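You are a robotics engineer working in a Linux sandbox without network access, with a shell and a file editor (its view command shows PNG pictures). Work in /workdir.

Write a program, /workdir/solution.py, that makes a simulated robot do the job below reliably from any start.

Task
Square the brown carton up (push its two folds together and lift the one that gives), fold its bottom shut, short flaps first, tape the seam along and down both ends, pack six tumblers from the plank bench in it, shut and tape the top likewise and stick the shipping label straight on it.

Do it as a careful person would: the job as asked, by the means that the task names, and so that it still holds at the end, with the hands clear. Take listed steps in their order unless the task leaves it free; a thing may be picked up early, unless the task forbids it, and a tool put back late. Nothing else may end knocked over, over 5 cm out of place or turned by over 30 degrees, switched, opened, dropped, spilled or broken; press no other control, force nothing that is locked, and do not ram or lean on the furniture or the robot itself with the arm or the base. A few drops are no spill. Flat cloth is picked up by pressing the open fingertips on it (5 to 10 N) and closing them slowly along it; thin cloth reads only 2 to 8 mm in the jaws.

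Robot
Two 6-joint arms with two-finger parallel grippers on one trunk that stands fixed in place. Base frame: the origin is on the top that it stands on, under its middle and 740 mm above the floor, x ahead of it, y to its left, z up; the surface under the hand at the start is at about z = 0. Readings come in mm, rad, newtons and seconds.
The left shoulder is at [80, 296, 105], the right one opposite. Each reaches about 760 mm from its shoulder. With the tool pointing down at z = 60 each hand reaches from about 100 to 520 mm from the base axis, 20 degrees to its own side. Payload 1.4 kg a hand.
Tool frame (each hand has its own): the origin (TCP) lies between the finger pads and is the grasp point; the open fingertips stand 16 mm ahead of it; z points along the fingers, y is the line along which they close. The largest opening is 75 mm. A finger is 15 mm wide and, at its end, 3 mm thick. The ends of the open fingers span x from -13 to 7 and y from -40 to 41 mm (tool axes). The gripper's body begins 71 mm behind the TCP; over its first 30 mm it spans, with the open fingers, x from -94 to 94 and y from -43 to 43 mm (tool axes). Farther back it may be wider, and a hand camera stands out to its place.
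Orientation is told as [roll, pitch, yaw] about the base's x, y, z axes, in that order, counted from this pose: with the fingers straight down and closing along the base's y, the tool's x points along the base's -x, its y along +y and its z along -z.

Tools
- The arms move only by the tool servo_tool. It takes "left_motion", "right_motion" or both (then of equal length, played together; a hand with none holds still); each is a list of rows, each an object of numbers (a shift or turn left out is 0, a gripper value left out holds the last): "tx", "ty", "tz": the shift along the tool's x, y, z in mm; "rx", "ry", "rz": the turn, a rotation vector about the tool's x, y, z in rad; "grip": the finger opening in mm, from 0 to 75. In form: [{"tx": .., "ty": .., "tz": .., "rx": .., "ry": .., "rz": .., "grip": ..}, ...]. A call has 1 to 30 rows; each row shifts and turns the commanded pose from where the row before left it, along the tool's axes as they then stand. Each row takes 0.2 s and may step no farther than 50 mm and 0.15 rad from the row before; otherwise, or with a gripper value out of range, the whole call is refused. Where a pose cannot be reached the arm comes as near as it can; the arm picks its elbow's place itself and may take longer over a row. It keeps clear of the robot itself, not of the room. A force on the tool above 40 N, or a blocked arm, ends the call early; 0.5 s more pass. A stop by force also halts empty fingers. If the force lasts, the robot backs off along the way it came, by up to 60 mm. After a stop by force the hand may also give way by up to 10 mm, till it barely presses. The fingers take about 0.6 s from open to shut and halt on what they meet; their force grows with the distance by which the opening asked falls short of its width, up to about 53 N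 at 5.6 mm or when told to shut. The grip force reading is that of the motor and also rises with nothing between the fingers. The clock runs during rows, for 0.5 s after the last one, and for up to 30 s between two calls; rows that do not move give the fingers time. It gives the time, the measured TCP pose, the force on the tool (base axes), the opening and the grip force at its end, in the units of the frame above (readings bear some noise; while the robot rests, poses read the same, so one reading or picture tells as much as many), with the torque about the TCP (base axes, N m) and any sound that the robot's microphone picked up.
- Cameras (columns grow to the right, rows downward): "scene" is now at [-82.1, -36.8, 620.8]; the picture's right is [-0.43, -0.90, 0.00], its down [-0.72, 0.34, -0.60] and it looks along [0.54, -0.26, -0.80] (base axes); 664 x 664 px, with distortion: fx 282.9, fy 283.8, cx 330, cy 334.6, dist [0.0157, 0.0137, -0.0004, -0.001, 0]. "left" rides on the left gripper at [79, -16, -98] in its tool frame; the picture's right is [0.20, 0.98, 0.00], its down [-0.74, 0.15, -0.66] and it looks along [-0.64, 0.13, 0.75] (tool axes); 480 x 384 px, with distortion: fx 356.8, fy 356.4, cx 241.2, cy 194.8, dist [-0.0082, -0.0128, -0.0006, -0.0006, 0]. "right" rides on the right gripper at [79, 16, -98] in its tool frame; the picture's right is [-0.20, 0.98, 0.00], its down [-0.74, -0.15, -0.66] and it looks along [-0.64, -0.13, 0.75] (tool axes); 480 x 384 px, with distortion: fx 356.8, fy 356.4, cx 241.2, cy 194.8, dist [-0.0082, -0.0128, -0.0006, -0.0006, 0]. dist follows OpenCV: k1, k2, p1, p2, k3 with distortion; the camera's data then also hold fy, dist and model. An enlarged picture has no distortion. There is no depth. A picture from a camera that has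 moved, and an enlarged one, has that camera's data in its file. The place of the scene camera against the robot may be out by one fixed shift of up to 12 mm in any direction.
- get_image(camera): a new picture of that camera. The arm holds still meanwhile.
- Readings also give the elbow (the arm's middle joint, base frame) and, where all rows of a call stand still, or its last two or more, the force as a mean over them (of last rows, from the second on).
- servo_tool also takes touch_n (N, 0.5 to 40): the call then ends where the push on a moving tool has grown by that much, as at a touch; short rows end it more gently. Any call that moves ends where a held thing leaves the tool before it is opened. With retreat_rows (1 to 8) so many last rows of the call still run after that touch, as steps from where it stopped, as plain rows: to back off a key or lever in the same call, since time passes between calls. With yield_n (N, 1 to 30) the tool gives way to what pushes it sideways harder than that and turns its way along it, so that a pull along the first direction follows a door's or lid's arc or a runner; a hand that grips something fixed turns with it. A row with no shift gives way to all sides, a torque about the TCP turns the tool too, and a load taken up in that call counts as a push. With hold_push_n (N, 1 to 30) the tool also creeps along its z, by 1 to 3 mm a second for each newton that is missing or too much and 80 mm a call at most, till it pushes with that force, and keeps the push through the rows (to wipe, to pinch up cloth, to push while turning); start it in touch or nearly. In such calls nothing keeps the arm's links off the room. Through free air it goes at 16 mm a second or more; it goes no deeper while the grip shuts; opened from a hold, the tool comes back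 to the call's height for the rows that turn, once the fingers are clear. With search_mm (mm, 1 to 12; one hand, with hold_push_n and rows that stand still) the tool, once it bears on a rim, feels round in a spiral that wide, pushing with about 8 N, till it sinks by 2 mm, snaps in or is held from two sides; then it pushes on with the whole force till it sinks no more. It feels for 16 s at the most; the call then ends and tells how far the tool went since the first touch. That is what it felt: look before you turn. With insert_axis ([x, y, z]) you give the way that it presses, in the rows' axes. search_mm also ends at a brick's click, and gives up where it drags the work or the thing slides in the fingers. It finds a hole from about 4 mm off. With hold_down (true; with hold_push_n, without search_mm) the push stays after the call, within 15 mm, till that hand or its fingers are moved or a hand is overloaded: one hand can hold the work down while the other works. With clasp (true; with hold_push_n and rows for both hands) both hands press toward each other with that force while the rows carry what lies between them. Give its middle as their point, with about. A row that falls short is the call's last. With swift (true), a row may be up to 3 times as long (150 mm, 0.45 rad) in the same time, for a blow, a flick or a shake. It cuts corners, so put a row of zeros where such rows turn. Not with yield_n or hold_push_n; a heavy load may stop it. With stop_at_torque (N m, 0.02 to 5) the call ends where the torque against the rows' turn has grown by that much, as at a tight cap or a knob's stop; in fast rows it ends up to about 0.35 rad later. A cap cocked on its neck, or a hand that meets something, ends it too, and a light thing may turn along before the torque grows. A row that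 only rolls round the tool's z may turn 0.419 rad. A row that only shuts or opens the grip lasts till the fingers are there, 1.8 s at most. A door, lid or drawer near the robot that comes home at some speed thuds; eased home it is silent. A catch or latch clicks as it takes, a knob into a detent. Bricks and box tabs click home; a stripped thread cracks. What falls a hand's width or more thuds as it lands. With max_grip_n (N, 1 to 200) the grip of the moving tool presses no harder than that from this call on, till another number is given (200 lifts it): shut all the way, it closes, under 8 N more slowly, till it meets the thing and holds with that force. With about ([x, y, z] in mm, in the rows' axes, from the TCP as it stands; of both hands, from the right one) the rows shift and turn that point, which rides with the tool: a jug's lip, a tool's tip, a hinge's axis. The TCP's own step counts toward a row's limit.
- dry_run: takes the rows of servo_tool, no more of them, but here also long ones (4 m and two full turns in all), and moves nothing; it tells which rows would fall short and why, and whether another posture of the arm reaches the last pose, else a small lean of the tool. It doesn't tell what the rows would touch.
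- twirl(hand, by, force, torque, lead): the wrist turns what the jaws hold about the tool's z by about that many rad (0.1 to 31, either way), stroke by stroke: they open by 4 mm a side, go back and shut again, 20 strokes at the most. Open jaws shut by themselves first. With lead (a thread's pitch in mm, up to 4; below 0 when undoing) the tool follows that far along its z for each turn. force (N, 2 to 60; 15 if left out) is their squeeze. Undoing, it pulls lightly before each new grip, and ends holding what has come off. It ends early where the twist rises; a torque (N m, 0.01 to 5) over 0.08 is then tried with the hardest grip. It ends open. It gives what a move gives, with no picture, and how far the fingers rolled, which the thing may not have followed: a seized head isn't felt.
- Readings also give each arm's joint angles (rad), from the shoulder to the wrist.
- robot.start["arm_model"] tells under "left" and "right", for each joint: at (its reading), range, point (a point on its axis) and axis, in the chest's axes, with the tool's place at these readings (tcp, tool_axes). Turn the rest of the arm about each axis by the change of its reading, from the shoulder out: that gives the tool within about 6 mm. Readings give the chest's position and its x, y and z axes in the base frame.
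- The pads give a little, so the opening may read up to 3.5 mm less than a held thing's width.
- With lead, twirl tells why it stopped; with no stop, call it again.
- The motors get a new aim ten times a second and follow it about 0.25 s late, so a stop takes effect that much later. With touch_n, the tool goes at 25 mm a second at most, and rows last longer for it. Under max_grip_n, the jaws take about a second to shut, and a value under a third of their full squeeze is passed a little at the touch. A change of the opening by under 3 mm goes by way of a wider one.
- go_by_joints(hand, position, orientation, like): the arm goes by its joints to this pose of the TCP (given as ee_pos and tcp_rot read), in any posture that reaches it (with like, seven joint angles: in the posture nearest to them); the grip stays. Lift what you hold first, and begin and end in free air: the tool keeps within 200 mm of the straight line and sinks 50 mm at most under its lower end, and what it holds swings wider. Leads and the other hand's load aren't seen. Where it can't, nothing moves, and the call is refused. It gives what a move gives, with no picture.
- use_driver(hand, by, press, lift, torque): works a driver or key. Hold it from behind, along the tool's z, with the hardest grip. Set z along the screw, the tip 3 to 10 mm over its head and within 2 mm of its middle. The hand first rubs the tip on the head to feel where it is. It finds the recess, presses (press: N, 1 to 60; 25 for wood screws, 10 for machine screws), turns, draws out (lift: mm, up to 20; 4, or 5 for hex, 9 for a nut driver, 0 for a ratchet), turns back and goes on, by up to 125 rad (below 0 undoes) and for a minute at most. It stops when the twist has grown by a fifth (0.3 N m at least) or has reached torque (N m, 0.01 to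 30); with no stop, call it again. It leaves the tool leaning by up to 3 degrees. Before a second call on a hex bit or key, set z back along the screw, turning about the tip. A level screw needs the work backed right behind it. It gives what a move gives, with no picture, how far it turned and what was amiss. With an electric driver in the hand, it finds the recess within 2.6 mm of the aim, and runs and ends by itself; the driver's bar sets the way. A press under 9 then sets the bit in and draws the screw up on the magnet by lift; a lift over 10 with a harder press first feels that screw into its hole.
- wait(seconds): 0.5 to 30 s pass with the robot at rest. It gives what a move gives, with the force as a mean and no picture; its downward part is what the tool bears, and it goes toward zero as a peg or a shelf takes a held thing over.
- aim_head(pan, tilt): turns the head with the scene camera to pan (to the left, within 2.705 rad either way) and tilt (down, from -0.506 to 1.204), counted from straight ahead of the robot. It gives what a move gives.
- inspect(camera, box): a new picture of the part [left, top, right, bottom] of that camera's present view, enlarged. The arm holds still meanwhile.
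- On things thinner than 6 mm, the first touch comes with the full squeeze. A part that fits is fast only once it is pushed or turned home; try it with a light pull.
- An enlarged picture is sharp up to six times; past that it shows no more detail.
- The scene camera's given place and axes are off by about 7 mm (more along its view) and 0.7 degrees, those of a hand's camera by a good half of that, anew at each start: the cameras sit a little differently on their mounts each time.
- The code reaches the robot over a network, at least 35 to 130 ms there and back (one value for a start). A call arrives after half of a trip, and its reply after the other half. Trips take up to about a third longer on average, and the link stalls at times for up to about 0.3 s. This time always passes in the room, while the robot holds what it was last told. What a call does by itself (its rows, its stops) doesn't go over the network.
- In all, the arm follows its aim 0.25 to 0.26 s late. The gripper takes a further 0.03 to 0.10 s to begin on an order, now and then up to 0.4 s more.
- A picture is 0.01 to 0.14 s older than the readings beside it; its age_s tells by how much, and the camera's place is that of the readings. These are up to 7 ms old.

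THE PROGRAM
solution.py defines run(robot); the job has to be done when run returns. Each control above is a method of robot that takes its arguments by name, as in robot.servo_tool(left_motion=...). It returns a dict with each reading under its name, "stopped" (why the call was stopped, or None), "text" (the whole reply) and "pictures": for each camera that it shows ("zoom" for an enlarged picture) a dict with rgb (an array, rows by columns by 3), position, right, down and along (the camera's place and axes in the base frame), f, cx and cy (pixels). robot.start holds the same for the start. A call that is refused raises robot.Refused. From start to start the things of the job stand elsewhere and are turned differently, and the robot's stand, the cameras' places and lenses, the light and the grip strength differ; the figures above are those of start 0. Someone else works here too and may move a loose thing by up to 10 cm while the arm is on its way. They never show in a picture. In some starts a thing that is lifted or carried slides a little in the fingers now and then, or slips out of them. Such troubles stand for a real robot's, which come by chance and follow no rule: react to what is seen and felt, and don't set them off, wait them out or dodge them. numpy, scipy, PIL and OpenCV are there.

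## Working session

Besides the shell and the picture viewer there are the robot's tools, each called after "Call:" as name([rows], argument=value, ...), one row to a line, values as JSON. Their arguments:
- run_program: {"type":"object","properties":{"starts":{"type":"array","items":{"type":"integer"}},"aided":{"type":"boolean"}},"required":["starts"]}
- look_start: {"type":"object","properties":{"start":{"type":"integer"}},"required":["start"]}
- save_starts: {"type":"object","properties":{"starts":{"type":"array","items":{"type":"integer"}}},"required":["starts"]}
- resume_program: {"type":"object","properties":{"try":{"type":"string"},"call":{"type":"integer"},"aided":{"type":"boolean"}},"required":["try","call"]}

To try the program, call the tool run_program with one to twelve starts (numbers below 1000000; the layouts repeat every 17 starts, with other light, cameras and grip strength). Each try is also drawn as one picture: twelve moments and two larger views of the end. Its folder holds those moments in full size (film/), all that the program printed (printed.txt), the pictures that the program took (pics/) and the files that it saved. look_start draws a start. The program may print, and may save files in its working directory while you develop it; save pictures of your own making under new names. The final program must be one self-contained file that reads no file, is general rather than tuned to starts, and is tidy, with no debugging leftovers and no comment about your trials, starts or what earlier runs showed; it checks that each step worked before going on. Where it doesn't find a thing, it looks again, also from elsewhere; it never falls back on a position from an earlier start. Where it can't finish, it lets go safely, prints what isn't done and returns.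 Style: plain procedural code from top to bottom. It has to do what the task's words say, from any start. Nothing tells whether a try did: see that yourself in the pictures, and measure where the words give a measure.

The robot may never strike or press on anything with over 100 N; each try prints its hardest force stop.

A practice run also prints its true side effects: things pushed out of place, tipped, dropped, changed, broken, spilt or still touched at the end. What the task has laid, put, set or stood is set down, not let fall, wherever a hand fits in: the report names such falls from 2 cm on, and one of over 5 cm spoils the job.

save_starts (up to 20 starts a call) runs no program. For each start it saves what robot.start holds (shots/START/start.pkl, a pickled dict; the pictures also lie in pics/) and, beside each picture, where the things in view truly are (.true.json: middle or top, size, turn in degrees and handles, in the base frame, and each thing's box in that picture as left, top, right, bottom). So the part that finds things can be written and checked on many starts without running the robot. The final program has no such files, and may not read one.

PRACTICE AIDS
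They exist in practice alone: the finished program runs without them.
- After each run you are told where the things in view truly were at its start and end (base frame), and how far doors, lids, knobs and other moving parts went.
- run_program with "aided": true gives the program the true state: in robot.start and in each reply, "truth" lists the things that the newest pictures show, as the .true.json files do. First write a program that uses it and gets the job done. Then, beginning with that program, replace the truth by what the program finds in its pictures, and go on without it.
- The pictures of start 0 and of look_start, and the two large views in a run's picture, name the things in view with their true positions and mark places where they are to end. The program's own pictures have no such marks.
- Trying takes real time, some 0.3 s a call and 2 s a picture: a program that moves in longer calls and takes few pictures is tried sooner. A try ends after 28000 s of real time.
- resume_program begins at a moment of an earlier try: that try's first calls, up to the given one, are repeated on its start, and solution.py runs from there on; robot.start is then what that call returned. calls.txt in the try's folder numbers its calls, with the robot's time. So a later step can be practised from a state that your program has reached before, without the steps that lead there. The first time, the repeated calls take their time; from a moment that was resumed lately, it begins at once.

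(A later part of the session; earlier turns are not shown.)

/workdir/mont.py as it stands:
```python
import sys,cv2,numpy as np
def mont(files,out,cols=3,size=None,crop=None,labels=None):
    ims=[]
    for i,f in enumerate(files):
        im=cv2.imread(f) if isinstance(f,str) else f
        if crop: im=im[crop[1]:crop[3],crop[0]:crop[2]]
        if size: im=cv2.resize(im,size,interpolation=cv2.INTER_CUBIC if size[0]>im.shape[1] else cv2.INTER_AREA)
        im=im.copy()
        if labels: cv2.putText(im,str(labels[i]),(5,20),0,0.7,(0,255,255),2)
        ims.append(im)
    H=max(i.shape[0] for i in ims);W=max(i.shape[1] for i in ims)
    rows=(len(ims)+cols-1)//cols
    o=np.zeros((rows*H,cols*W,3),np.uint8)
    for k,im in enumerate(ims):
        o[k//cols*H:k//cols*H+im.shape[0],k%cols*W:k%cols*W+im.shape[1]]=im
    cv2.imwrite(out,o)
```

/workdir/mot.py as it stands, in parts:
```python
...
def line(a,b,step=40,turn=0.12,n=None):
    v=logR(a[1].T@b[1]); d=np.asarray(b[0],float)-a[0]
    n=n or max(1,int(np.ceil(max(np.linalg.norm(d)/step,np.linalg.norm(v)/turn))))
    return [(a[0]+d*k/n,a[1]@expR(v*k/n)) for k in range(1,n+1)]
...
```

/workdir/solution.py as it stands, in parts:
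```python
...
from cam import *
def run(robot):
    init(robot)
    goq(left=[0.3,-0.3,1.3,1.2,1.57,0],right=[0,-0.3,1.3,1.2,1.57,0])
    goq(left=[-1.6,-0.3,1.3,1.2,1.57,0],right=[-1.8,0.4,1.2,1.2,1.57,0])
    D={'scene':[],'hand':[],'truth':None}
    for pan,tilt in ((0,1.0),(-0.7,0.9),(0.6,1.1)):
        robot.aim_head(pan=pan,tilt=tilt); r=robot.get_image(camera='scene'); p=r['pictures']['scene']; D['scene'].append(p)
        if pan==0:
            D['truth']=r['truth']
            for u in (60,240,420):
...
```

```bash
cd /workdir; mkdir -p src; cat > src/a_kin.py <<'E'
import numpy as np
import cv2
from scipy.optimize import least_squares
from scipy.spatial.transform import Rotation

# ---------------------------------------------------------------- geometry

SIDE = {'left': 1, 'right': -1}
TOOL_DOWN = np.diag([-1.0, 1.0, -1.0])
Q_LOW = np.array([-2.583, -1.536, 0.035, -1.536, 0.035, -2.059])
Q_HIGH = np.array([3.019, 2.059, 3.054, 1.536, 3.107, 2.059])
UPPER_ARM, FOREARM, FOREARM_BEND, WRIST, HAND, CRANK = 264.0, 252.2, 0.2402, 74.0, 166.3, 44.0
X, Y, Z = np.eye(3)


def vec(*values):
    return np.array(values, float)


def unit(v):
    return np.asarray(v, float) / np.linalg.norm(v)


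def wrap(angle):
    return (angle + np.pi) % (2 * np.pi) - np.pi


def rx(a):
    c, s = np.cos(a), np.sin(a)
    return np.array([[1, 0, 0], [0, c, -s], [0, s, c]])


def ry(a):
    c, s = np.cos(a), np.sin(a)
    return np.array([[c, 0, s], [0, 1, 0], [-s, 0, c]])


def rz(a):
    c, s = np.cos(a), np.sin(a)
    return np.array([[c, -s, 0], [s, c, 0], [0, 0, 1]])


def turn_matrix(rotvec):
    return cv2.Rodrigues(np.asarray(rotvec, float))[0]


def turn_vector(R):
    return Rotation.from_matrix(R).as_rotvec()


def pose(position=(0, 0, 0), R=None):
    T = np.eye(4)
    T[:3, 3] = position
    if R is not None:
        T[:3, :3] = R
    return T


def inverse(T):
    return pose(-T[:3, :3].T @ T[:3, 3], T[:3, :3].T)


def apply(T, points):
    return np.asarray(points, float) @ T[:3, :3].T + T[:3, 3]


def shifted(T, by):
    return pose(T[:3, 3] + by, T[:3, :3])


def tool_axes(along, closing):
    """Tool orientation from the fingers' direction and their closing line."""
    z = unit(along)
    y = unit(closing - np.dot(closing, z) * z)
    return np.column_stack([np.cross(y, z), y, z])


def arm_chain(hand, q):
    """Tool pose and the shoulder, elbow and two wrist points for joint angles q."""
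    s = -SIDE[hand]
    swing = rz(s * q[0])
    shoulder = vec(60, 300 * SIDE[hand], 105.1) + 20 * swing[:, 0]
    elbow = shoulder + UPPER_ARM * swing @ ry(q[1])[:, 2]
    knuckle = elbow + FOREARM * swing @ ry(q[1] + q[2] - FOREARM_BEND)[:, 2]
    B = swing @ ry(q[1] + q[2] + q[3])
    wrist = knuckle + WRIST * B[:, 2]
    R = B @ rx(s * (q[4] - np.pi / 2)) @ rz(s * q[5])
    return pose(wrist + R @ [CRANK, 0, HAND], R), np.array([shoulder, elbow, knuckle, wrist])


def fk(hand, q):
    return arm_chain(hand, q)[0]


def ik(hand, T):
    """Joint angles for a tool pose, and their least distance from a limit (below 0: out of reach)."""
    s = -SIDE[hand]
    w = T[:3, 3] - T[:3, :3] @ [CRANK, 0, HAND] - [60, 300 * SIDE[hand], 105.1]
    swing = np.arctan2(w[1], w[0])
    M = rz(-swing) @ T[:3, :3]
    side, pitch = -np.arcsin(np.clip(M[1, 2], -1, 1)), np.arctan2(M[0, 2], M[2, 2])
    N = (ry(pitch) @ rx(side)).T @ M
    u, v = np.hypot(w[0], w[1]) - 20 - WRIST * np.sin(pitch), w[2] - WRIST * np.cos(pitch)
    c = (u * u + v * v - UPPER_ARM ** 2 - FOREARM ** 2) / (2 * UPPER_ARM * FOREARM)
    bend = np.arccos(np.clip(c, -1, 1))
    q2 = np.arctan2(u, v) - np.arctan2(FOREARM * np.sin(bend), UPPER_ARM + FOREARM * np.cos(bend))
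    q3 = bend + FOREARM_BEND
    q = vec(s * swing, q2, q3, wrap(pitch - q2 - q3), np.pi / 2 + s * side, s * np.arctan2(N[1, 0], N[0, 0]))
    return q, min((q - Q_LOW).min(), (Q_HIGH - q).min(), 4 * (1 - c))


def gravity_load(hand, q):
    """Rough torque (N m) that the arm's own weight puts on each joint."""
    T, (shoulder, elbow, knuckle, wrist) = arm_chain(hand, q)
    places = np.array([(shoulder + elbow) / 2, (elbow + knuckle) / 2, (knuckle + wrist) / 2, wrist,
                       wrist + T[:3, :3] @ [5, 0, 80]])
    weights = 9.81e-3 * vec(1.2, 1.0, 0.45, 0.4, 0.7)
    swing = rz(-SIDE[hand] * q[0])
    load = np.zeros(6)
    for joint, first, point in ((1, 0, shoulder), (2, 1, elbow), (3, 2, knuckle)):
        load[joint] = weights[first:] @ ((places[first:] - point) @ swing[:, 0])
    return load
E
cat > src/b_move.py <<'E'


# ---------------------------------------------------------------- moving

STATE = {}


class Trouble(Exception):
    """A step of the job could not be done."""


def begin(robot):
    STATE.update(robot=robot, reading=robot.start, scene_fix=np.eye(4),
                 offset={h: np.zeros(6) for h in SIDE}, sag=np.zeros(6),
                 mount={h: np.eye(4) for h in SIDE})
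    STATE['command'] = {h: read_pose(h) for h in SIDE}


def read_joints(hand, reading=None):
    return np.delete((reading or STATE['reading'])[hand + '_joint angles'], 2)


def read_pose(hand, reading=None):
    reading = reading or STATE['reading']
    R = Rotation.from_euler('xyz', reading[hand + '_tcp_rot']).as_matrix() @ TOOL_DOWN
    return pose(reading[hand + '_ee_pos'], R)


def joint_error(hand, q):
    return STATE['offset'][hand] + STATE['sag'] * gravity_load(hand, q)


def to_true(hand, T):
    """Where the tool truly is when it reads T."""
    q = ik(hand, T)[0]
    return fk(hand, q + joint_error(hand, q))


def motor_joints(hand, T):
    q = ik(hand, T)[0]
    return q - joint_error(hand, q - joint_error(hand, q))


def where(hand):
    return to_true(hand, read_pose(hand))


def aim(hand):
    return to_true(hand, STATE['command'][hand])


def force(hand):
    return vec(*STATE['reading'][hand + '_force'])


def gap(hand):
    return STATE['reading'][hand + '_finger_gap']


def reach_margin(hand, T):
    q, margin = ik(hand, T)
    q = q - STATE['offset'][hand]
    return min(margin, (q - Q_LOW).min(), (Q_HIGH - q).min())


def apart(A, B):
    """Distance (mm) and angle (rad) between two poses."""
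    cosine = (np.trace(A[:3, :3].T @ B[:3, :3]) - 1) / 2
    return np.linalg.norm(A[:3, 3] - B[:3, 3]), np.arccos(np.clip(cosine, -1, 1))


def between(A, B, share):
    turn = turn_vector(A[:3, :3].T @ B[:3, :3])
    return pose(A[:3, 3] + share * (B[:3, 3] - A[:3, 3]), A[:3, :3] @ turn_matrix(share * turn))


def play(paths, grips=None, **options):
    """Runs the hands through equally long lists of true poses, a row each. Gives the reason of a stop."""
    count = len(next(iter(paths.values())))
    for first in range(0, count, 30):
        motions = {}
        for hand, path in paths.items():
            rows = []
            for T in path[first:first + 30]:
                goal = fk(hand, motor_joints(hand, T))
                step = inverse(STATE['command'][hand]) @ goal
                row = dict(zip(('tx', 'ty', 'tz', 'rx', 'ry', 'rz'),
                               map(float, [*step[:3, 3], *turn_vector(step[:3, :3])])))
                if grips and hand in grips:
                    row['grip'] = float(grips[hand])
                rows.append(row)
                STATE['command'][hand] = goal
            motions[hand + '_motion'] = rows
        reading = STATE['reading'] = STATE['robot'].servo_tool(**motions, **options)
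        stop = reading['stopped'] or ('out of reach' if 'out of reach' in reading['text'] else None)
        if stop:
            print('   STOP', [l for l in reading['text'].split('\n') if 'stopped' in l or 'out of reach' in l])  # DEV
            for hand in paths:
                STATE['command'][hand] = read_pose(hand)
            return stop
    return None


def move(step=30.0, turn=0.11, grips=None, options=None, **goals):
    """Straight lines through true poses; lists for two hands are passed point by point together."""
    goals = {h: g if isinstance(g, list) else [g] for h, g in goals.items()}
    last = {h: aim(h) for h in goals}
    paths = {h: [] for h in goals}
    for k in range(max(map(len, goals.values()))):
        ends = {h: g[min(k, len(g) - 1)] for h, g in goals.items()}
        spans = np.array([apart(last[h], ends[h]) for h in goals])
        count = max(1, int(np.ceil((spans / [step, turn]).max() - 1e-6)))
        for h in goals:
            paths[h] += [between(last[h], ends[h], (i + 1) / count) for i in range(count)]
        last = ends
    for h, path in paths.items():
        if min(reach_margin(h, T) for T in path) < 0:
            raise Trouble('the %s hand cannot reach along its way' % h)
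    return play(paths, grips, **(options or {}))


def joint_path(hand, waypoints, step=42.0):
    path = []
    for qa, qb in zip(waypoints, waypoints[1:]):
        probes = [fk(hand, qa + (qb - qa) * k / 8) for k in range(9)]
        spans = np.array([apart(A, B) for A, B in zip(probes, probes[1:])])
        count = max(1, int(np.ceil(8 * (spans / [step, step / 320]).max())))
        path += [fk(hand, qa + (qb - qa) * (k + 1) / count) for k in range(count)]
    return path


def swing(grips=None, **goals):
    """Moves by the joints to true joint angles."""
    paths = {h: joint_path(h, [ik(h, aim(h))[0], np.asarray(q, float)]) for h, q in goals.items()}
    count = max(map(len, paths.values()))
    return play({h: p + p[-1:] * (count - len(p)) for h, p in paths.items()}, grips)


def set_grip(hand, opening, **options):
    play({hand: [aim(hand)]}, {hand: opening}, **options)
    return gap(hand)
E
cat > src/c_cam.py <<'E'


# ---------------------------------------------------------------- cameras

def camera_from(picture):
    """A picture with its camera's pose as told by the robot."""
    return {'rgb': picture['rgb'], 'dist': np.array(picture.get('dist', np.zeros(5)), float),
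            'K': np.array([[picture['f'], 0, picture['cx']], [0, picture.get('fy', picture['f']), picture['cy']], [0, 0, 1]]),
            'T': pose(picture['position'], Rotation.from_matrix(
                np.column_stack([picture['right'], picture['down'], picture['along']])).as_matrix())}


def look(name, box=None):
    """A new picture (enlarged if a box is given) with the calibrated pose of its camera."""
    if box is None:
        reading = STATE['robot'].get_image(camera=name)
    else:
        reading = STATE['robot'].inspect(camera=name, box=[float(b) for b in box])
    view = camera_from(reading['pictures'][name if box is None else 'zoom'])
    if name == 'scene':
        view['T'] = view['T'] @ STATE['scene_fix']
    else:
        view['in_tool'] = inverse(read_pose(name)) @ view['T'] @ STATE['mount'][name]
        view['T'] = where(name) @ view['in_tool']
    STATE['truth'] = reading.get('truth')  # DEV
    DEV_VIEW(name, view)  # DEV
    return view


def project(view, points):
    c = apply(inverse(view['T']), points)
    x, y = c[..., 0] / np.maximum(c[..., 2], 1e-3), c[..., 1] / np.maximum(c[..., 2], 1e-3)
    k1, k2, p1, p2, k3 = view['dist']
    if view['dist'].any():
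        x, y = np.clip(x, -3, 3), np.clip(y, -3, 3)
        r2 = np.minimum(x * x + y * y, 3.5)
        g = 1 + r2 * (k1 + r2 * (k2 + r2 * k3))
        x, y = x * g + 2 * p1 * x * y + p2 * (r2 + 2 * x * x), y * g + p1 * (r2 + 2 * y * y) + 2 * p2 * x * y
    K = view['K']
    return np.stack([K[0, 0] * x + K[0, 2], K[1, 1] * y + K[1, 2]], -1)


def camera_rays(view, pixels):
    flat = cv2.undistortPoints(np.asarray(pixels, float).reshape(-1, 1, 2), view['K'], view['dist']).reshape(-1, 2)
    return np.column_stack([flat, np.ones(len(flat))])


def hit_level(T, rays, z=0.0):
    d = rays @ T[:3, :3].T
    return T[:3, 3] + d * ((z - T[2, 3]) / np.minimum(d[:, 2], -1e-6))[:, None]


def on_level(view, pixels, z=0.0):
    return hit_level(view['T'], camera_rays(view, pixels), z)


def sample(view, points, image=None):
    """The picture's values at points in space, and whether they lie in it."""
    image = view['rgb'] if image is None else image
    uv = project(view, points).astype(np.float32)
    inside = (uv >= 0).all(-1) & (uv[..., 0] <= image.shape[1] - 1) & (uv[..., 1] <= image.shape[0] - 1)
    return cv2.remap(image, uv[..., 0], uv[..., 1], cv2.INTER_LINEAR, borderMode=cv2.BORDER_REPLICATE), inside


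def level_grid(x0, x1, y0, y1, cell, z=0.0):
    """Points of a level plane, laid out as seen from above with x up and y to the left."""
    xs, ys = np.meshgrid(np.arange(x1, x0, -cell), np.arange(y1, y0, -cell), indexing='ij')
    return np.stack([xs, ys, np.full(xs.shape, float(z))], -1)


def look_at(points, margin=12, least=110):
    """An enlarged scene picture that holds these points."""
    whole = STATE['overview']
    uv = project(whole, points).reshape(-1, 2)
    size = whole['rgb'].shape[0]
    side = min(size, max(least, np.ptp(uv, axis=0).max() + 2 * margin))
    corner = np.clip((uv.min(0) + uv.max(0) - side) / 2, 0, size - side)
    return look('scene', [*corner, *(corner + side)])


def bench_features(view, grid):
    """Features of the bench's grain: their places on the bench and their descriptors."""
    image, inside = sample(view, grid)
    grey = np.log(cv2.cvtColor(image, cv2.COLOR_RGB2GRAY).astype(np.float32) + 10)
    grey = cv2.GaussianBlur(grey, (0, 0), 1.2) - cv2.GaussianBlur(grey, (0, 0), 15)
    mask = cv2.erode(inside.astype(np.uint8), np.ones((15, 15), np.uint8))
    keys, descriptors = cv2.SIFT_create(contrastThreshold=0.02).detectAndCompute(
        np.clip(128 + 500 * grey, 0, 255).astype(np.uint8), mask)
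    if descriptors is None:
        return np.zeros((0, 3)), np.zeros((0, 128), np.float32)
    at = np.array([k.pt for k in keys])
    return grid[0, 0] + at[:, 1:] * (grid[1, 0] - grid[0, 0]) + at[:, :1] * (grid[0, 1] - grid[0, 0]), descriptors


def match_features(a, b, within):
    """Pairs of bench points from two feature sets that agree on one plane."""
    if min(len(a[0]), len(b[0])) < 10:
        return None
    near = np.zeros((len(a[0]), len(b[0])), np.uint8)
    for i, place in enumerate(a[0]):
        near[i] = np.abs(b[0][:, :2] - place[:2]).max(1) < within
    pairs = np.array([(m[0].queryIdx, m[0].trainIdx) for m in cv2.BFMatcher().knnMatch(a[1], b[1], 2, near)
                      if len(m) == 2 and m[0].distance < 0.75 * m[1].distance])
    if len(pairs) < 25:
        return None
    pa, pb = a[0][pairs[:, 0]], b[0][pairs[:, 1]]
    good = cv2.findHomography(pa[:, :2], pb[:, :2], cv2.RANSAC, 2.0)[1].ravel() > 0
    return (pa[good], pb[good]) if good.sum() >= 25 else None
E
cat > pickcal.py <<'E'
exec(open('src/a_kin.py').read())
rng=np.random.default_rng(1)
CAM={h:pose([79,-16*s,-98],np.column_stack([[0.2*s,0.98,0],[-0.74,0.15*s,-0.66],[-0.64,0.13*s,0.75]])) for h,s in SIDE.items()}
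for h in ('left',):
    C=[]
    while len(C)<600:
        q=rng.uniform([0.35,-0.5,1.0,0.0,0.8,-1.85],[1.7,0.8,2.3,1.42,2.35,1.85])
        T,pts=arm_chain(h,q); c=T@CAM[h]; p=T[:3,3]; a=c[:3,2]
        body=apply(T,[[-94,43,-71],[-94,-43,-71],[94,43,-71],[94,-43,-71],[0,45,16],[0,-45,16]])
        if not(body[:,2].min()>135 and p[2]<330 and a[2]<-0.7 and (body[:,0]+body[:,1]).max()<540 and body[:,0].min()>110 and body[:,0].max()<410 and body[:,1].min()>-130): continue
        t=c[:3,3]-a*c[2,3]/a[2]
        if not(150<t[0]<420 and -120<t[1]<200 and t[0]+t[1]<520): continue
        def f(x):
            c2=fk(h,q+x[:6]*0.03)@CAM[h]@pose(x[6:9]*4,turn_matrix(x[9:12]*0.007))
            c2=pose(x[12:15]*10,turn_matrix(x[15:18]*0.02))@c2
            d=inverse(c)@c2; return np.r_[d[:3,3]/1.0,turn_vector(d[:3,:3])/0.004]
        J=np.array([(f(e*1e-3)-f(-e*1e-3))/2e-3 for e in np.eye(18)]).T
        C.append((q,J))
    sel=list(range(9))
    for it in range(4):
        for k in range(9):
            I=np.eye(18)+sum(C[j][1].T@C[j][1] for i,j in enumerate(sel) if i!=k)
            sel[k]=int(np.argmax([np.linalg.slogdet(I+J.T@J)[1] for q,J in C]))
    Q=np.array([C[j][0] for j in sel]); Q=Q[np.argsort(Q[:,5]+Q[:,4]*0.1)]
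    print(repr(Q.round(2).tolist()))
    for q in Q: print(fk(h,q)[:3,3].round())
    print(np.sqrt(np.diag(np.linalg.inv(np.eye(18)+sum(C[j][1].T@C[j][1] for j in sel)))).round(2))
E
python3 pickcal.py
```

```text
[[1.03, -0.46, 1.81, 1.09, 2.15, -1.8], [1.49, 0.29, 1.46, 1.38, 2.34, -1.82], [1.49, 0.29, 1.46, 1.38, 2.34, -1.82], [0.87, -0.13, 1.78, 1.4, 1.6, -1.68], [1.05, -0.31, 2.24, 0.61, 2.28, -1.49], [0.78, 0.47, 1.44, 1.4, 0.82, 1.14], [0.39, -0.01, 1.91, 1.26, 0.99, 1.79], [0.5, -0.46, 2.17, 0.5, 0.81, 1.83], [1.0, 0.16, 1.28, 1.34, 1.66, 1.82]]
[302. 144. 314.]
[233. -49. 209.]
[233. -49. 209.]
[265. 130. 170.]
[323. 123. 182.]
[206. -44. 155.]
[267.  78. 158.]
[247.  31. 279.]
[250. -45. 232.]
[0.5  0.14 0.26 0.23 0.07 0.24 0.23 0.12 0.21 0.23 0.65 0.74 0.45 0.14
 0.19 0.17 0.16 0.74]
```

```bash
cd /workdir; cat > src/d_cal.py <<'E'


# ---------------------------------------------------------------- calibration

PARKED = vec(0.15, -0.55, 1.2, 1.1, 1.57, 0.0)
HEAD = (-0.25, 1.0)
CALIBRATION_POSES = [(0.87, -0.13, 1.78, 1.4, 1.6, -1.68), (1.03, -0.46, 1.81, 1.09, 2.15, -1.8),
                     (1.05, -0.31, 2.24, 0.61, 2.28, -1.49), (1.49, 0.29, 1.46, 1.38, 2.34, -1.82),
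                     (1.2, -0.1, 1.8, 1.2, 2.0, -0.7), (0.9, -0.2, 1.9, 1.35, 1.5, 0.2),
                     (0.78, 0.47, 1.44, 1.4, 0.82, 1.14), (1.0, 0.16, 1.28, 1.34, 1.66, 1.82),
                     (0.5, -0.46, 2.17, 0.5, 0.81, 1.83), (0.39, -0.01, 1.91, 1.26, 0.99, 1.79)]


def calibration_residuals(x, sightings):
    scene_fix = pose(8 * x[:3], turn_matrix(0.015 * x[3:6]))
    sag = 0.003 * np.r_[0, 0.4 + 0.6 * x[6], 1.5 + x[7], 1.5 + 2 * x[8], 0, 0]
    errors = []
    for hand, q, load, in_tool, scene_T, scene_rays, hand_rays in sightings:
        own = x[9:21] if hand == 'left' else x[21:33]
        T = fk(hand, q + 0.03 * own[:6] + sag * load) @ in_tool @ pose(3 * own[6:9], turn_matrix(0.006 * own[9:]))
        seen = apply(inverse(T), hit_level(scene_T @ scene_fix, scene_rays))
        errors.append((seen[:, :2] / seen[:, 2:] - hand_rays[:, :2]).ravel() * 350)
    return np.concatenate(errors), scene_fix, sag


def calibrate():
    """Finds the joints' offsets and the cameras' true places from the bench's grain, seen by all cameras."""
    swing(left=PARKED, right=PARKED)
    STATE['robot'].aim_head(pan=HEAD[0], tilt=HEAD[1])
    overview = STATE['overview'] = look('scene')
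    places, descriptors = [], []
    for x0, y0 in ((40, -330), (40, -30), (300, -330), (300, -30)):
        grid = level_grid(x0 - 15, x0 + 275, y0 - 15, y0 + 315, 1.0)
        found = bench_features(look_at(grid[::30, ::30]), grid)
        own = ((found[0][:, :2] >= [x0, y0]) & (found[0][:, :2] < [x0 + 260, y0 + 300])).all(1)
        places.append(found[0][own])
        descriptors.append(found[1][own])
    bench = np.vstack(places), np.vstack(descriptors)
    grid = level_grid(40, 560, -330, 270, 1.0)
    sightings = []
    for hand in SIDE:
        for q in CALIBRATION_POSES:
            swing(**{hand: q})
            view = look(hand)
            pairs = match_features(bench_features(view, grid), bench, 70)
            if pairs is not None:
                some = np.linspace(0, len(pairs[0]) - 1, min(50, len(pairs[0]))).astype(int)
                rays = [apply(inverse(v['T']), p[some]) for v, p in zip((overview, view), pairs[::-1])]
                q_read = ik(hand, read_pose(hand))[0]
                sightings.append((hand, q_read, gravity_load(hand, q_read), view['in_tool'], overview['T'],
                                  rays[0] / rays[0][:, 2:], rays[1] / rays[1][:, 2:]))
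        swing(**{hand: PARKED})
    if min(sum(s[0] == hand for s in sightings) for hand in SIDE) < 5:
        raise Trouble('the hand cameras do not make out the bench')
    x = least_squares(lambda x: np.r_[calibration_residuals(x, sightings)[0] / 4, x], np.zeros(33),
                      loss='soft_l1', max_nfev=25).x
    errors, STATE['scene_fix'], STATE['sag'] = calibration_residuals(x, sightings)
    for hand, own in (('left', x[9:21]), ('right', x[21:33])):
        STATE['offset'][hand] = 0.03 * own[:6]
        STATE['mount'][hand] = pose(3 * own[6:9], turn_matrix(0.006 * own[9:]))
    overview['T'] = overview['T'] @ STATE['scene_fix']
    print('calibrated', len(sightings), np.sqrt((errors ** 2).mean()), x.round(1))  # DEV
    if np.median(np.abs(errors)) > 2.5:
        raise Trouble('the cameras do not agree with the arms')
E
cat > dev.py <<'E'
# ---- development harness (never part of the final program)
import pickle, time, json, os, traceback
np.set_printoptions(precision=2, suppress=True, linewidth=220)
DEV = {'calls': 0, 't0': time.time()}
class Counted:
    def __init__(s, robot): s._r = robot; s.start = robot.start; s.Refused = robot.Refused
    def __getattr__(s, name):
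        f = getattr(s._r, name)
        def g(**kw):
            DEV['calls'] += 1
            return f(**kw)
        return g
def DEV_VIEW(name, view):
    os.makedirs('views', exist_ok=True)
    pickle.dump({k: v for k, v in view.items() if k != 'rgb'} | {'name': name, 'truth': STATE.get('truth'), 'hands': {h: where(h) for h in SIDE}, 'gaps': {h: gap(h) for h in SIDE}}, open('views/%03d.pkl' % DEV['calls'], 'wb'))
    view['call'] = DEV['calls']
def mark(name):
    pickle.dump(({k: v for k, v in STATE.items() if k != 'robot'}, DEV['calls']), open('mark_%s.pkl' % name, 'wb'))
    print('MARK', name, 'call', DEV['calls'], 'clock', STATE['reading']['clock'], 'real', round(time.time() - DEV['t0']))
def restore(run, name):
    st, DEV['calls'] = pickle.load(open('/workdir/runs/%s/mark_%s.pkl' % (run, name), 'rb'))
    STATE.update(st)
    STATE['reading'] = dict(STATE['reading'])
def show(h, tag=''):
    T = where(h); C = aim(h)
    print(tag, h, 'p', T[:3, 3].round(1), 'p-cmd', (T[:3, 3] - C[:3, 3]).round(1), 'rot', np.degrees(turn_vector(T[:3, :3] @ C[:3, :3].T)).round(1), 'F', force(h), 'gap', gap(h), STATE['reading'][h + '_grip_force'])
def truth(*keys):
    return [t for t in (STATE.get('truth') or []) if any(k in t['name'] for k in keys)]
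def angles():
    print('  ', {t['name'].replace('brown carton ', ''): (t.get('now') if 'now' in t else (t.get('centre'), t.get('yaw'), t.get('tilt'))) for t in truth('carton') if 'leaflet' not in t['name'] and 'inside' not in t['name']})
def down(yaw=0, tilt=0, az=None):
    az = yaw if az is None else az
    return rz(az) @ ry(-tilt) @ rz(yaw - az) @ TOOL_DOWN
def goto(grips=None, **ps):
    qs = {}
    for h, T in ps.items():
        q, m = ik(h, T); assert reach_margin(h, T) > 0, (h, T, q); qs[h] = q
    return swing(grips, **qs)
def run(robot):
    begin(Counted(robot))
    try:
        experiment()
    except Exception:
        print(traceback.format_exc()[-1200:])
    print('calls', DEV['calls'], 'real', round(time.time() - DEV['t0']))
    print('\n' * 1500)
E
cat > build.py <<'E'
import sys,glob
src=''.join(open(f).read() for f in sorted(glob.glob('/workdir/src/*.py')))
if sys.argv[1]=='final':
    src='\n'.join(l for l in src.split('\n') if '# DEV' not in l)
else:
    src=src.replace('\ndef run(robot)','\ndef final_run(robot)')+'\n'+open('/workdir/dev.py').read()+'\n'+open(sys.argv[1]).read()
compile(src,'solution.py','exec')
open('/workdir/solution.py','w').write(src)
E
cat > devlib.py <<'E'
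import glob,pickle,sys
exec(''.join(open(f).read() for f in sorted(glob.glob('/workdir/src/*.py'))))
np.set_printoptions(precision=2,suppress=True,linewidth=220)
from mont import mont
def rundir(r): return sorted(glob.glob(f'/workdir/runs/{r}*'))[-1]
def loadview(run,n):
    d=rundir(run); v=pickle.load(open(f'{d}/views/{n:03d}.pkl','rb'))
    v['rgb']=cv2.imread(glob.glob(f'{d}/pics/{n:03d}_*.png')[0])[...,::-1].copy(); return v
def viewlist(run): return sorted(int(f.split('/')[-1][:-4]) for f in glob.glob(rundir(run)+'/views/*.pkl'))
def down(yaw=0, tilt=0, az=None):
    az = yaw if az is None else az
    return rz(az) @ ry(-tilt) @ rz(yaw - az) @ TOOL_DOWN
E
cat > sheet.py <<'E'
# usage: sheet.py run first last cols size
import sys,glob,cv2
from mont import mont
d=sorted(glob.glob(f'/workdir/runs/{sys.argv[1]}*'))[-1]
a=sys.argv[2]; cols=int(sys.argv[3]); sz=int(sys.argv[4])
fs=sorted(glob.glob(d+'/pics/*.png'),key=lambda f:int(f.split('/')[-1].split('_')[0]))
num=lambda f:int(f.split('/')[-1].split('_')[0])
if a.startswith('last'): fs=fs[-int(a[4:]):]
elif '-' in a: lo,hi=map(int,a.split('-')); fs=[f for f in fs if lo<=num(f)<=hi]
else: fs=[f for f in fs if num(f) in map(int,a.split(','))]
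ims=[]
for f in fs:
    im=cv2.imread(f); k=sz/im.shape[1]; ims.append(cv2.resize(im,None,fx=k,fy=k,interpolation=cv2.INTER_AREA if k<1 else cv2.INTER_CUBIC))
mont(ims,'/workdir/v/a.png',cols,labels=[num(f) for f in fs]); print(len(fs),'pictures')
E
cat > e.py <<'E'
def experiment():
    calibrate()
    mark('cal')
    v=look('scene')
    for t in truth('tumbler'):
        print(t['centre'])
    v=look_at([[100,-300,0],[450,250,0],[100,250,0],[450,-300,0]])
    goto(left=pose([330,330,140],down(0,0.3)))
    move(left=pose([400,330,60],down(0)))
    print(move(left=pose([400,330,0],down(0)),step=5,options=dict(touch_n=8))); show('left','touch')
    for i in range(2): play({'left':[aim('left')]*2}); show('left','zero')
    for i in range(4): move(left=shifted(aim('left'),-3*Z)); show('left','press')
    for i in range(2): play({'left':[aim('left')]*2}); show('left','zero')
    look_at([[350,280,0],[450,380,150]])
    for i in range(6): move(left=shifted(aim('left'),3*Z)); show('left','up')
E
python3 build.py e.py
```

```text
(no output)
```

Call:
run_program(starts=[2], aided=true)

```text
start 2: the program ran to its end; ended at 105 s after 69 calls; force stops 0; side effects: none; picture: runs/008_start2/film.png
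truly, at the start (base frame, mm): tumbler middle [269.0, 6.0, 29.0], turned -106.0 degrees; brown carton inside top [144.0, -153.0, 74.0], turned -86.0 degrees; tumbler middle [337.0, 95.0, 29.0], turned -98.0 degrees; tumbler middle [184.0, 84.0, 29.0], turned -82.0 degrees; tumbler middle [309.0, 208.0, 29.0], turned -109.0 degrees; tumbler middle [212.0, 179.0, 29.0], turned -66.0 degrees; tumbler middle [186.0, 9.0, 29.0], turned -96.0 degrees; shipping label middle [384.0, -43.0, 75.0], turned -92.0 degrees; brown carton back top flap middle [275.0, -283.0, 11.0], turned to 0.0 degrees (shut 90.0, open 0.0); carton leaflet middle [591.0, -367.0, 133.0], turned -81.0 degrees; brown carton back wall middle [194.0, -289.0, 11.0], turned to 178.0 degrees (shut 90.0, open 0.0); brown carton front top flap middle [264.0, -143.0, 2.0], turned to 0.0 degrees (shut 90.0, open 0.0); brown carton left top flap middle [258.0, -114.0, 8.0], turned to 0.0 degrees (shut 90.0, open 0.0); label feeder middle [417.0, -45.0, 38.0], turned -92.0 degrees; red tape gun middle [173.0, -487.0, 29.0], turned 15.0 degrees; brown carton left wall middle [181.0, -120.0, 8.0], turned to 2.0 degrees (shut 90.0, open 0.0)
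truly, at the end (base frame, mm): tumbler middle [269.0, 6.0, 29.0], turned -106.0 degrees; brown carton inside top [144.0, -153.0, 74.0], turned -86.0 degrees; tumbler middle [337.0, 95.0, 29.0], turned -98.0 degrees; tumbler middle [184.0, 84.0, 29.0], turned -82.0 degrees; tumbler middle [309.0, 208.0, 29.0], turned -109.0 degrees; tumbler middle [212.0, 179.0, 29.0], turned -66.0 degrees; tumbler middle [186.0, 9.0, 29.0], turned -96.0 degrees; shipping label middle [384.0, -43.0, 75.0], turned -92.0 degrees; label feeder middle [417.0, -45.0, 38.0], turned -92.0 degrees
truly, parts that move: brown carton back top flap turns from 90 (shut) to 0 (open) degrees: 0 at the start, 0 to 0 on the way, 0 at the end; brown carton back wall turns from 90 (shut) to 0 (open) degrees: 178 at the start, 178 to 178 on the way, 178 at the end; brown carton front top flap turns from 90 (shut) to 0 (open) degrees: 0 at the start, 0 to 0 on the way, 0 at the end; brown carton left top flap turns from 90 (shut) to 0 (open) degrees: 0 at the start, 0 to 0 on the way, 0 at the end; brown carton left wall turns from 90 (shut) to 0 (open) degrees: 2 at the start, 2 to 2 on the way, 2 at the end; brown carton left bottom flap turns from 90 (shut) to 0 (open) degrees: 0 at the start, 0 to 0 on the way, 0 at the end; brown carton front bottom flap turns from 90 (shut) to 0 (open) degrees: 0 at the start, 0 to 0 on the way, 0 at the end; brown carton back bottom flap turns from 90 (shut) to 0 (open) degrees: 0 at the start, 0 to 0 on the way, 0 at the end
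1] F [3.4 0.6 9.2] gap 74.8 0.2
press left p [401.1 329.4   4.6] p-cmd [ 1.4 -0.6 16.7] rot [-0.1 -0.7 -0. ] F [3.3 0.9 9.9] gap 74.8 0.1
zero left p [401.1 329.4   4.6] p-cmd [ 1.5 -0.6 16.7] rot [-0.1 -0.7 -0. ] F [ 3.9 -0.1  9.2] gap 74.8 0.0
zero left p [401.  329.4   4.6] p-cmd [ 1.5 -0.6 16.7] rot [-0.2 -0.7 -0. ] F [ 3.7 -0.2  9.5] gap 74.8 0.1
up left p [400.9 329.4   5. ] p-cmd [ 1.4 -0.6 14.1] rot [-0.1 -1.  -0. ] F [2.5 1.  7.5] gap 74.8 0.2
up left p [400.8 329.5   5.2] p-cmd [ 1.3 -0.5 11.3] rot [-0.2 -1.  -0. ] F [1.8 1.2 5.1] gap 74.9 0.1
up left p [401.  329.5   5.3] p-cmd [ 1.6 -0.5  8.5] rot [-0.2 -1.1  0.1] F [0.4 0.5 5.4] gap 74.9 0.3
up left p [400.8 329.4   5.5] p-cmd [ 1.5 -0.6  5.7] rot [-0.1 -1.   0.1] F [-2.  -0.1  1.8] gap 74.9 0.2
up left p [399.8 329.    6.2] p-cmd [ 0.5 -1.   3.4] rot [-0.2 -0.7 -0. ] F [-1.7  0.   0.4] gap 74.9 0.1
up left p [399.1 328.8   7.5] p-cmd [-0.1 -1.1  1.7] rot [-0.2 -0.4 -0. ] F [-4.1 -0.6 -0.6] gap 74.9 0.0
calls 69 real 104
```

```bash
cd /workdir; grep -v '^$' $(ls -d runs/* | tail -1)/printed.txt | cut -c1-400; tail -3 $(ls -d runs/* | tail -1)/calls.txt;  ls $(ls -d runs/* | tail -1)/pics | tail -3
```

```text
calibrated 20 7.96908916113586 [ 3.4 -0.4  3.  -1.1 -3.5 -2.5  1.2  0.1  1.7 -1.6  0.7 -0.9  3.9  0.7 -0.7  0.6 -1.6  1.3 -2.2 -0.4 -0.4  0.7 -2.6  3.1 -3.4 -0.8 -0.7  0.8 -0.2 -3.8  0.4 -0.5 -5.6]
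MARK cal call 49 clock 82.4 real 87
[269.0, 6.0, 29.0]
[337.0, 95.0, 29.0]
[184.0, 84.0, 29.0]
[309.0, 208.0, 29.0]
[212.0, 179.0, 29.0]
[186.0, 9.0, 29.0]
None
touch left p [401.3 329.4   5.5] p-cmd [ 1.3 -0.6  5.6] rot [-0.1 -0.4  0. ] F [0.1 0.8 3.4] gap 74.9 0.1
zero left p [401.3 329.4   5.7] p-cmd [ 1.4 -0.6  5.8] rot [-0.1 -0.4  0. ] F [ 0.7 -0.2  3.7] gap 74.9 0.1
zero left p [401.3 329.4   5.7] p-cmd [ 1.4 -0.6  5.8] rot [-0.1 -0.4  0. ] F [ 0.5 -0.9  4.2] gap 74.9 0.1
press left p [401.2 329.3   5.3] p-cmd [ 1.4 -0.7  8.4] rot [-0.1 -0.7 -0. ] F [3.9 1.  6.9] gap 74.8 0.1
press left p [401.2 329.9   5. ] p-cmd [ 1.4 -0.1 11.1] rot [-0.1 -0.7  0.1] F [3.3 0.8 9. ] gap 74.8 0.0
press left p [401.1 329.7   5. ] p-cmd [ 1.4 -0.3 14.1] rot [-0.1 -0.7  0.1] F [3.4 0.6 9.2] gap 74.8 0.2
press left p [401.1 329.4   4.6] p-cmd [ 1.4 -0.6 16.7] rot [-0.1 -0.7 -0. ] F [3.3 0.9 9.9] gap 74.8 0.1
zero left p [401.1 329.4   4.6] p-cmd [ 1.5 -0.6 16.7] rot [-0.1 -0.7 -0. ] F [ 3.9 -0.1  9.2] gap 74.8 0.0
zero left p [401.  329.4   4.6] p-cmd [ 1.5 -0.6 16.7] rot [-0.2 -0.7 -0. ] F [ 3.7 -0.2  9.5] gap 74.8 0.1
up left p [400.9 329.4   5. ] p-cmd [ 1.4 -0.6 14.1] rot [-0.1 -1.  -0. ] F [2.5 1.  7.5] gap 74.8 0.2
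up left p [400.8 329.5   5.2] p-cmd [ 1.3 -0.5 11.3] rot [-0.2 -1.  -0. ] F [1.8 1.2 5.1] gap 74.9 0.1
up left p [401.  329.5   5.3] p-cmd [ 1.6 -0.5  8.5] rot [-0.2 -1.1  0.1] F [0.4 0.5 5.4] gap 74.9 0.3
up left p [400.8 329.4   5.5] p-cmd [ 1.5 -0.6  5.7] rot [-0.1 -1.   0.1] F [-2.  -0.1  1.8] gap 74.9 0.2
up left p [399.8 329.    6.2] p-cmd [ 0.5 -1.   3.4] rot [-0.2 -0.7 -0. ] F [-1.7  0.   0.4] gap 74.9 0.1
up left p [399.1 328.8   7.5] p-cmd [-0.1 -1.1  1.7] rot [-0.2 -0.4 -0. ] F [-4.1 -0.6 -0.6] gap 74.9 0.0
calls 69 real 104
67 103.4 s servo_tool
68 104.2 s servo_tool
69 105.0 s servo_tool
063_zoom.png
077_zoom.json
077_zoom.png
```

```bash
cd /workdir; df -h /workdir | tail -1; python3 - <<'E'
import re
s=open('dev.py').read()
s=s.replace("    view['call'] = DEV['calls']\n","    view['call'] = DEV['calls']\n    cv2.imwrite('views/%03d.png' % DEV['calls'], view['rgb'][..., ::-1], [cv2.IMWRITE_PNG_COMPRESSION, 1])\n")
s=s.replace("'gaps':","'q': {h: ik(h, read_pose(h))[0] for h in SIDE}, 'gaps':").replace("'\\n' * 1500","'\\n' * 2")
open('dev.py','w').write(s)
s=open('devlib.py').read()
s=s.replace("cv2.imread(glob.glob(f'{d}/pics/{n:03d}_*.png')[0])","cv2.imread(f'{d}/views/{n:03d}.png')").replace("int(f.split('/')[-1][:-4]) for","int(f.split('/')[-1][:-4]) for")
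open('devlib.py','w').write(s)
s=open('sheet.py').read()
s=s.replace("/pics/*.png","/views/*.png").replace("split('_')[0]","split('.')[0]")
open('sheet.py','w').write(s)
import glob,shutil
P=sorted(f for f in glob.glob('runs/008_start2/pics/*.png') if '/000' not in f); V=sorted(glob.glob('runs/008_start2/views/*.pkl'))
print(len(P),len(V))
for p,v in zip(P,V): shutil.copy(p,v[:-3]+'png')
E
cat > t.py <<'E'
from devlib import *
L=viewlist('008'); V=[loadview('008',n) for n in L]
print([(n,v['name']) for n,v in zip(L,V)][:7])
ov=V[0]
print([ (v['T'][:3,3],turn_vector(ov['T'][:3,:3].T@v['T'][:3,:3])*1000) for v in V[:5]])
places=[];desc=[]
for (x0,y0),v in zip(((40, -330), (40, -30), (300, -330), (300, -30)),V[1:5]):
    grid = level_grid(x0 - 15, x0 + 275, y0 - 15, y0 + 315, 1.0)
    f=bench_features(v,grid); own = ((f[0][:, :2] >= [x0, y0]) & (f[0][:, :2] < [x0 + 260, y0 + 300])).all(1)
    places.append(f[0][own]);desc.append(f[1][own])
bench=np.vstack(places),np.vstack(desc)
grid = level_grid(40, 560, -330, 270, 1.0)
ims=[]
for v in V[5:25]:
    p=match_features(bench_features(v,grid),bench,70)
    im=v['rgb'][...,::-1].copy()
    for u in project(v,p[0]): cv2.circle(im,tuple(u.astype(int)),3,(0,255,0),1)
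    ims.append(im); print(v['name'],len(p[0]),np.median(p[0]-p[1],0))
mont(ims,'v/a.png',5,size=(300,240))
E
python3 t.py
```

```text
/dev/vda        252G  1.5G   80G   2% /
28 28
[(3, 'scene'), (4, 'scene'), (5, 'scene'), (6, 'scene'), (7, 'scene'), (9, 'left'), (11, 'left')]
[(array([-81.8, -19.8, 614.8]), array([0., 0., 0.])), (array([-81.8, -19.8, 614.8]), array([0.01, 0.05, 0.  ])), (array([-81.8, -19.8, 614.8]), array([0.01, 0.07, 0.04])), (array([-81.8, -19.8, 614.8]), array([0.01, 0.07, 0.04])), (array([-81.8, -19.8, 614.8]), array([0.01, 0.07, 0.04]))]
left 40 [  0.47 -55.96   0.  ]
left 56 [  4.94 -68.2    0.  ]
left 113 [  4.8  -57.66   0.  ]
left 53 [-26.46 -58.66   0.  ]
left 61 [  1.53 -62.23   0.  ]
left 60 [  5.79 -55.35   0.  ]
left 40 [  4.83 -43.66   0.  ]
left 116 [  3.22 -58.14   0.  ]
left 70 [ 43.86 -36.47   0.  ]
left 40 [ 19.34 -29.04   0.  ]
right 62 [ 8.12 -2.14  0.  ]
right 197 [ 2.47 -7.15  0.  ]
right 116 [-15.74  54.57   0.  ]
right 112 [  2.41 -11.21   0.  ]
right 87 [ 7.49 39.51  0.  ]
right 111 [ -1.02 -12.9    0.  ]
right 61 [ 5.52 -8.57  0.  ]
right 174 [  1.8  -12.42   0.  ]
right 248 [-2.31 -9.96  0.  ]
right 39 [ 0.1  -5.04  0.  ]
```

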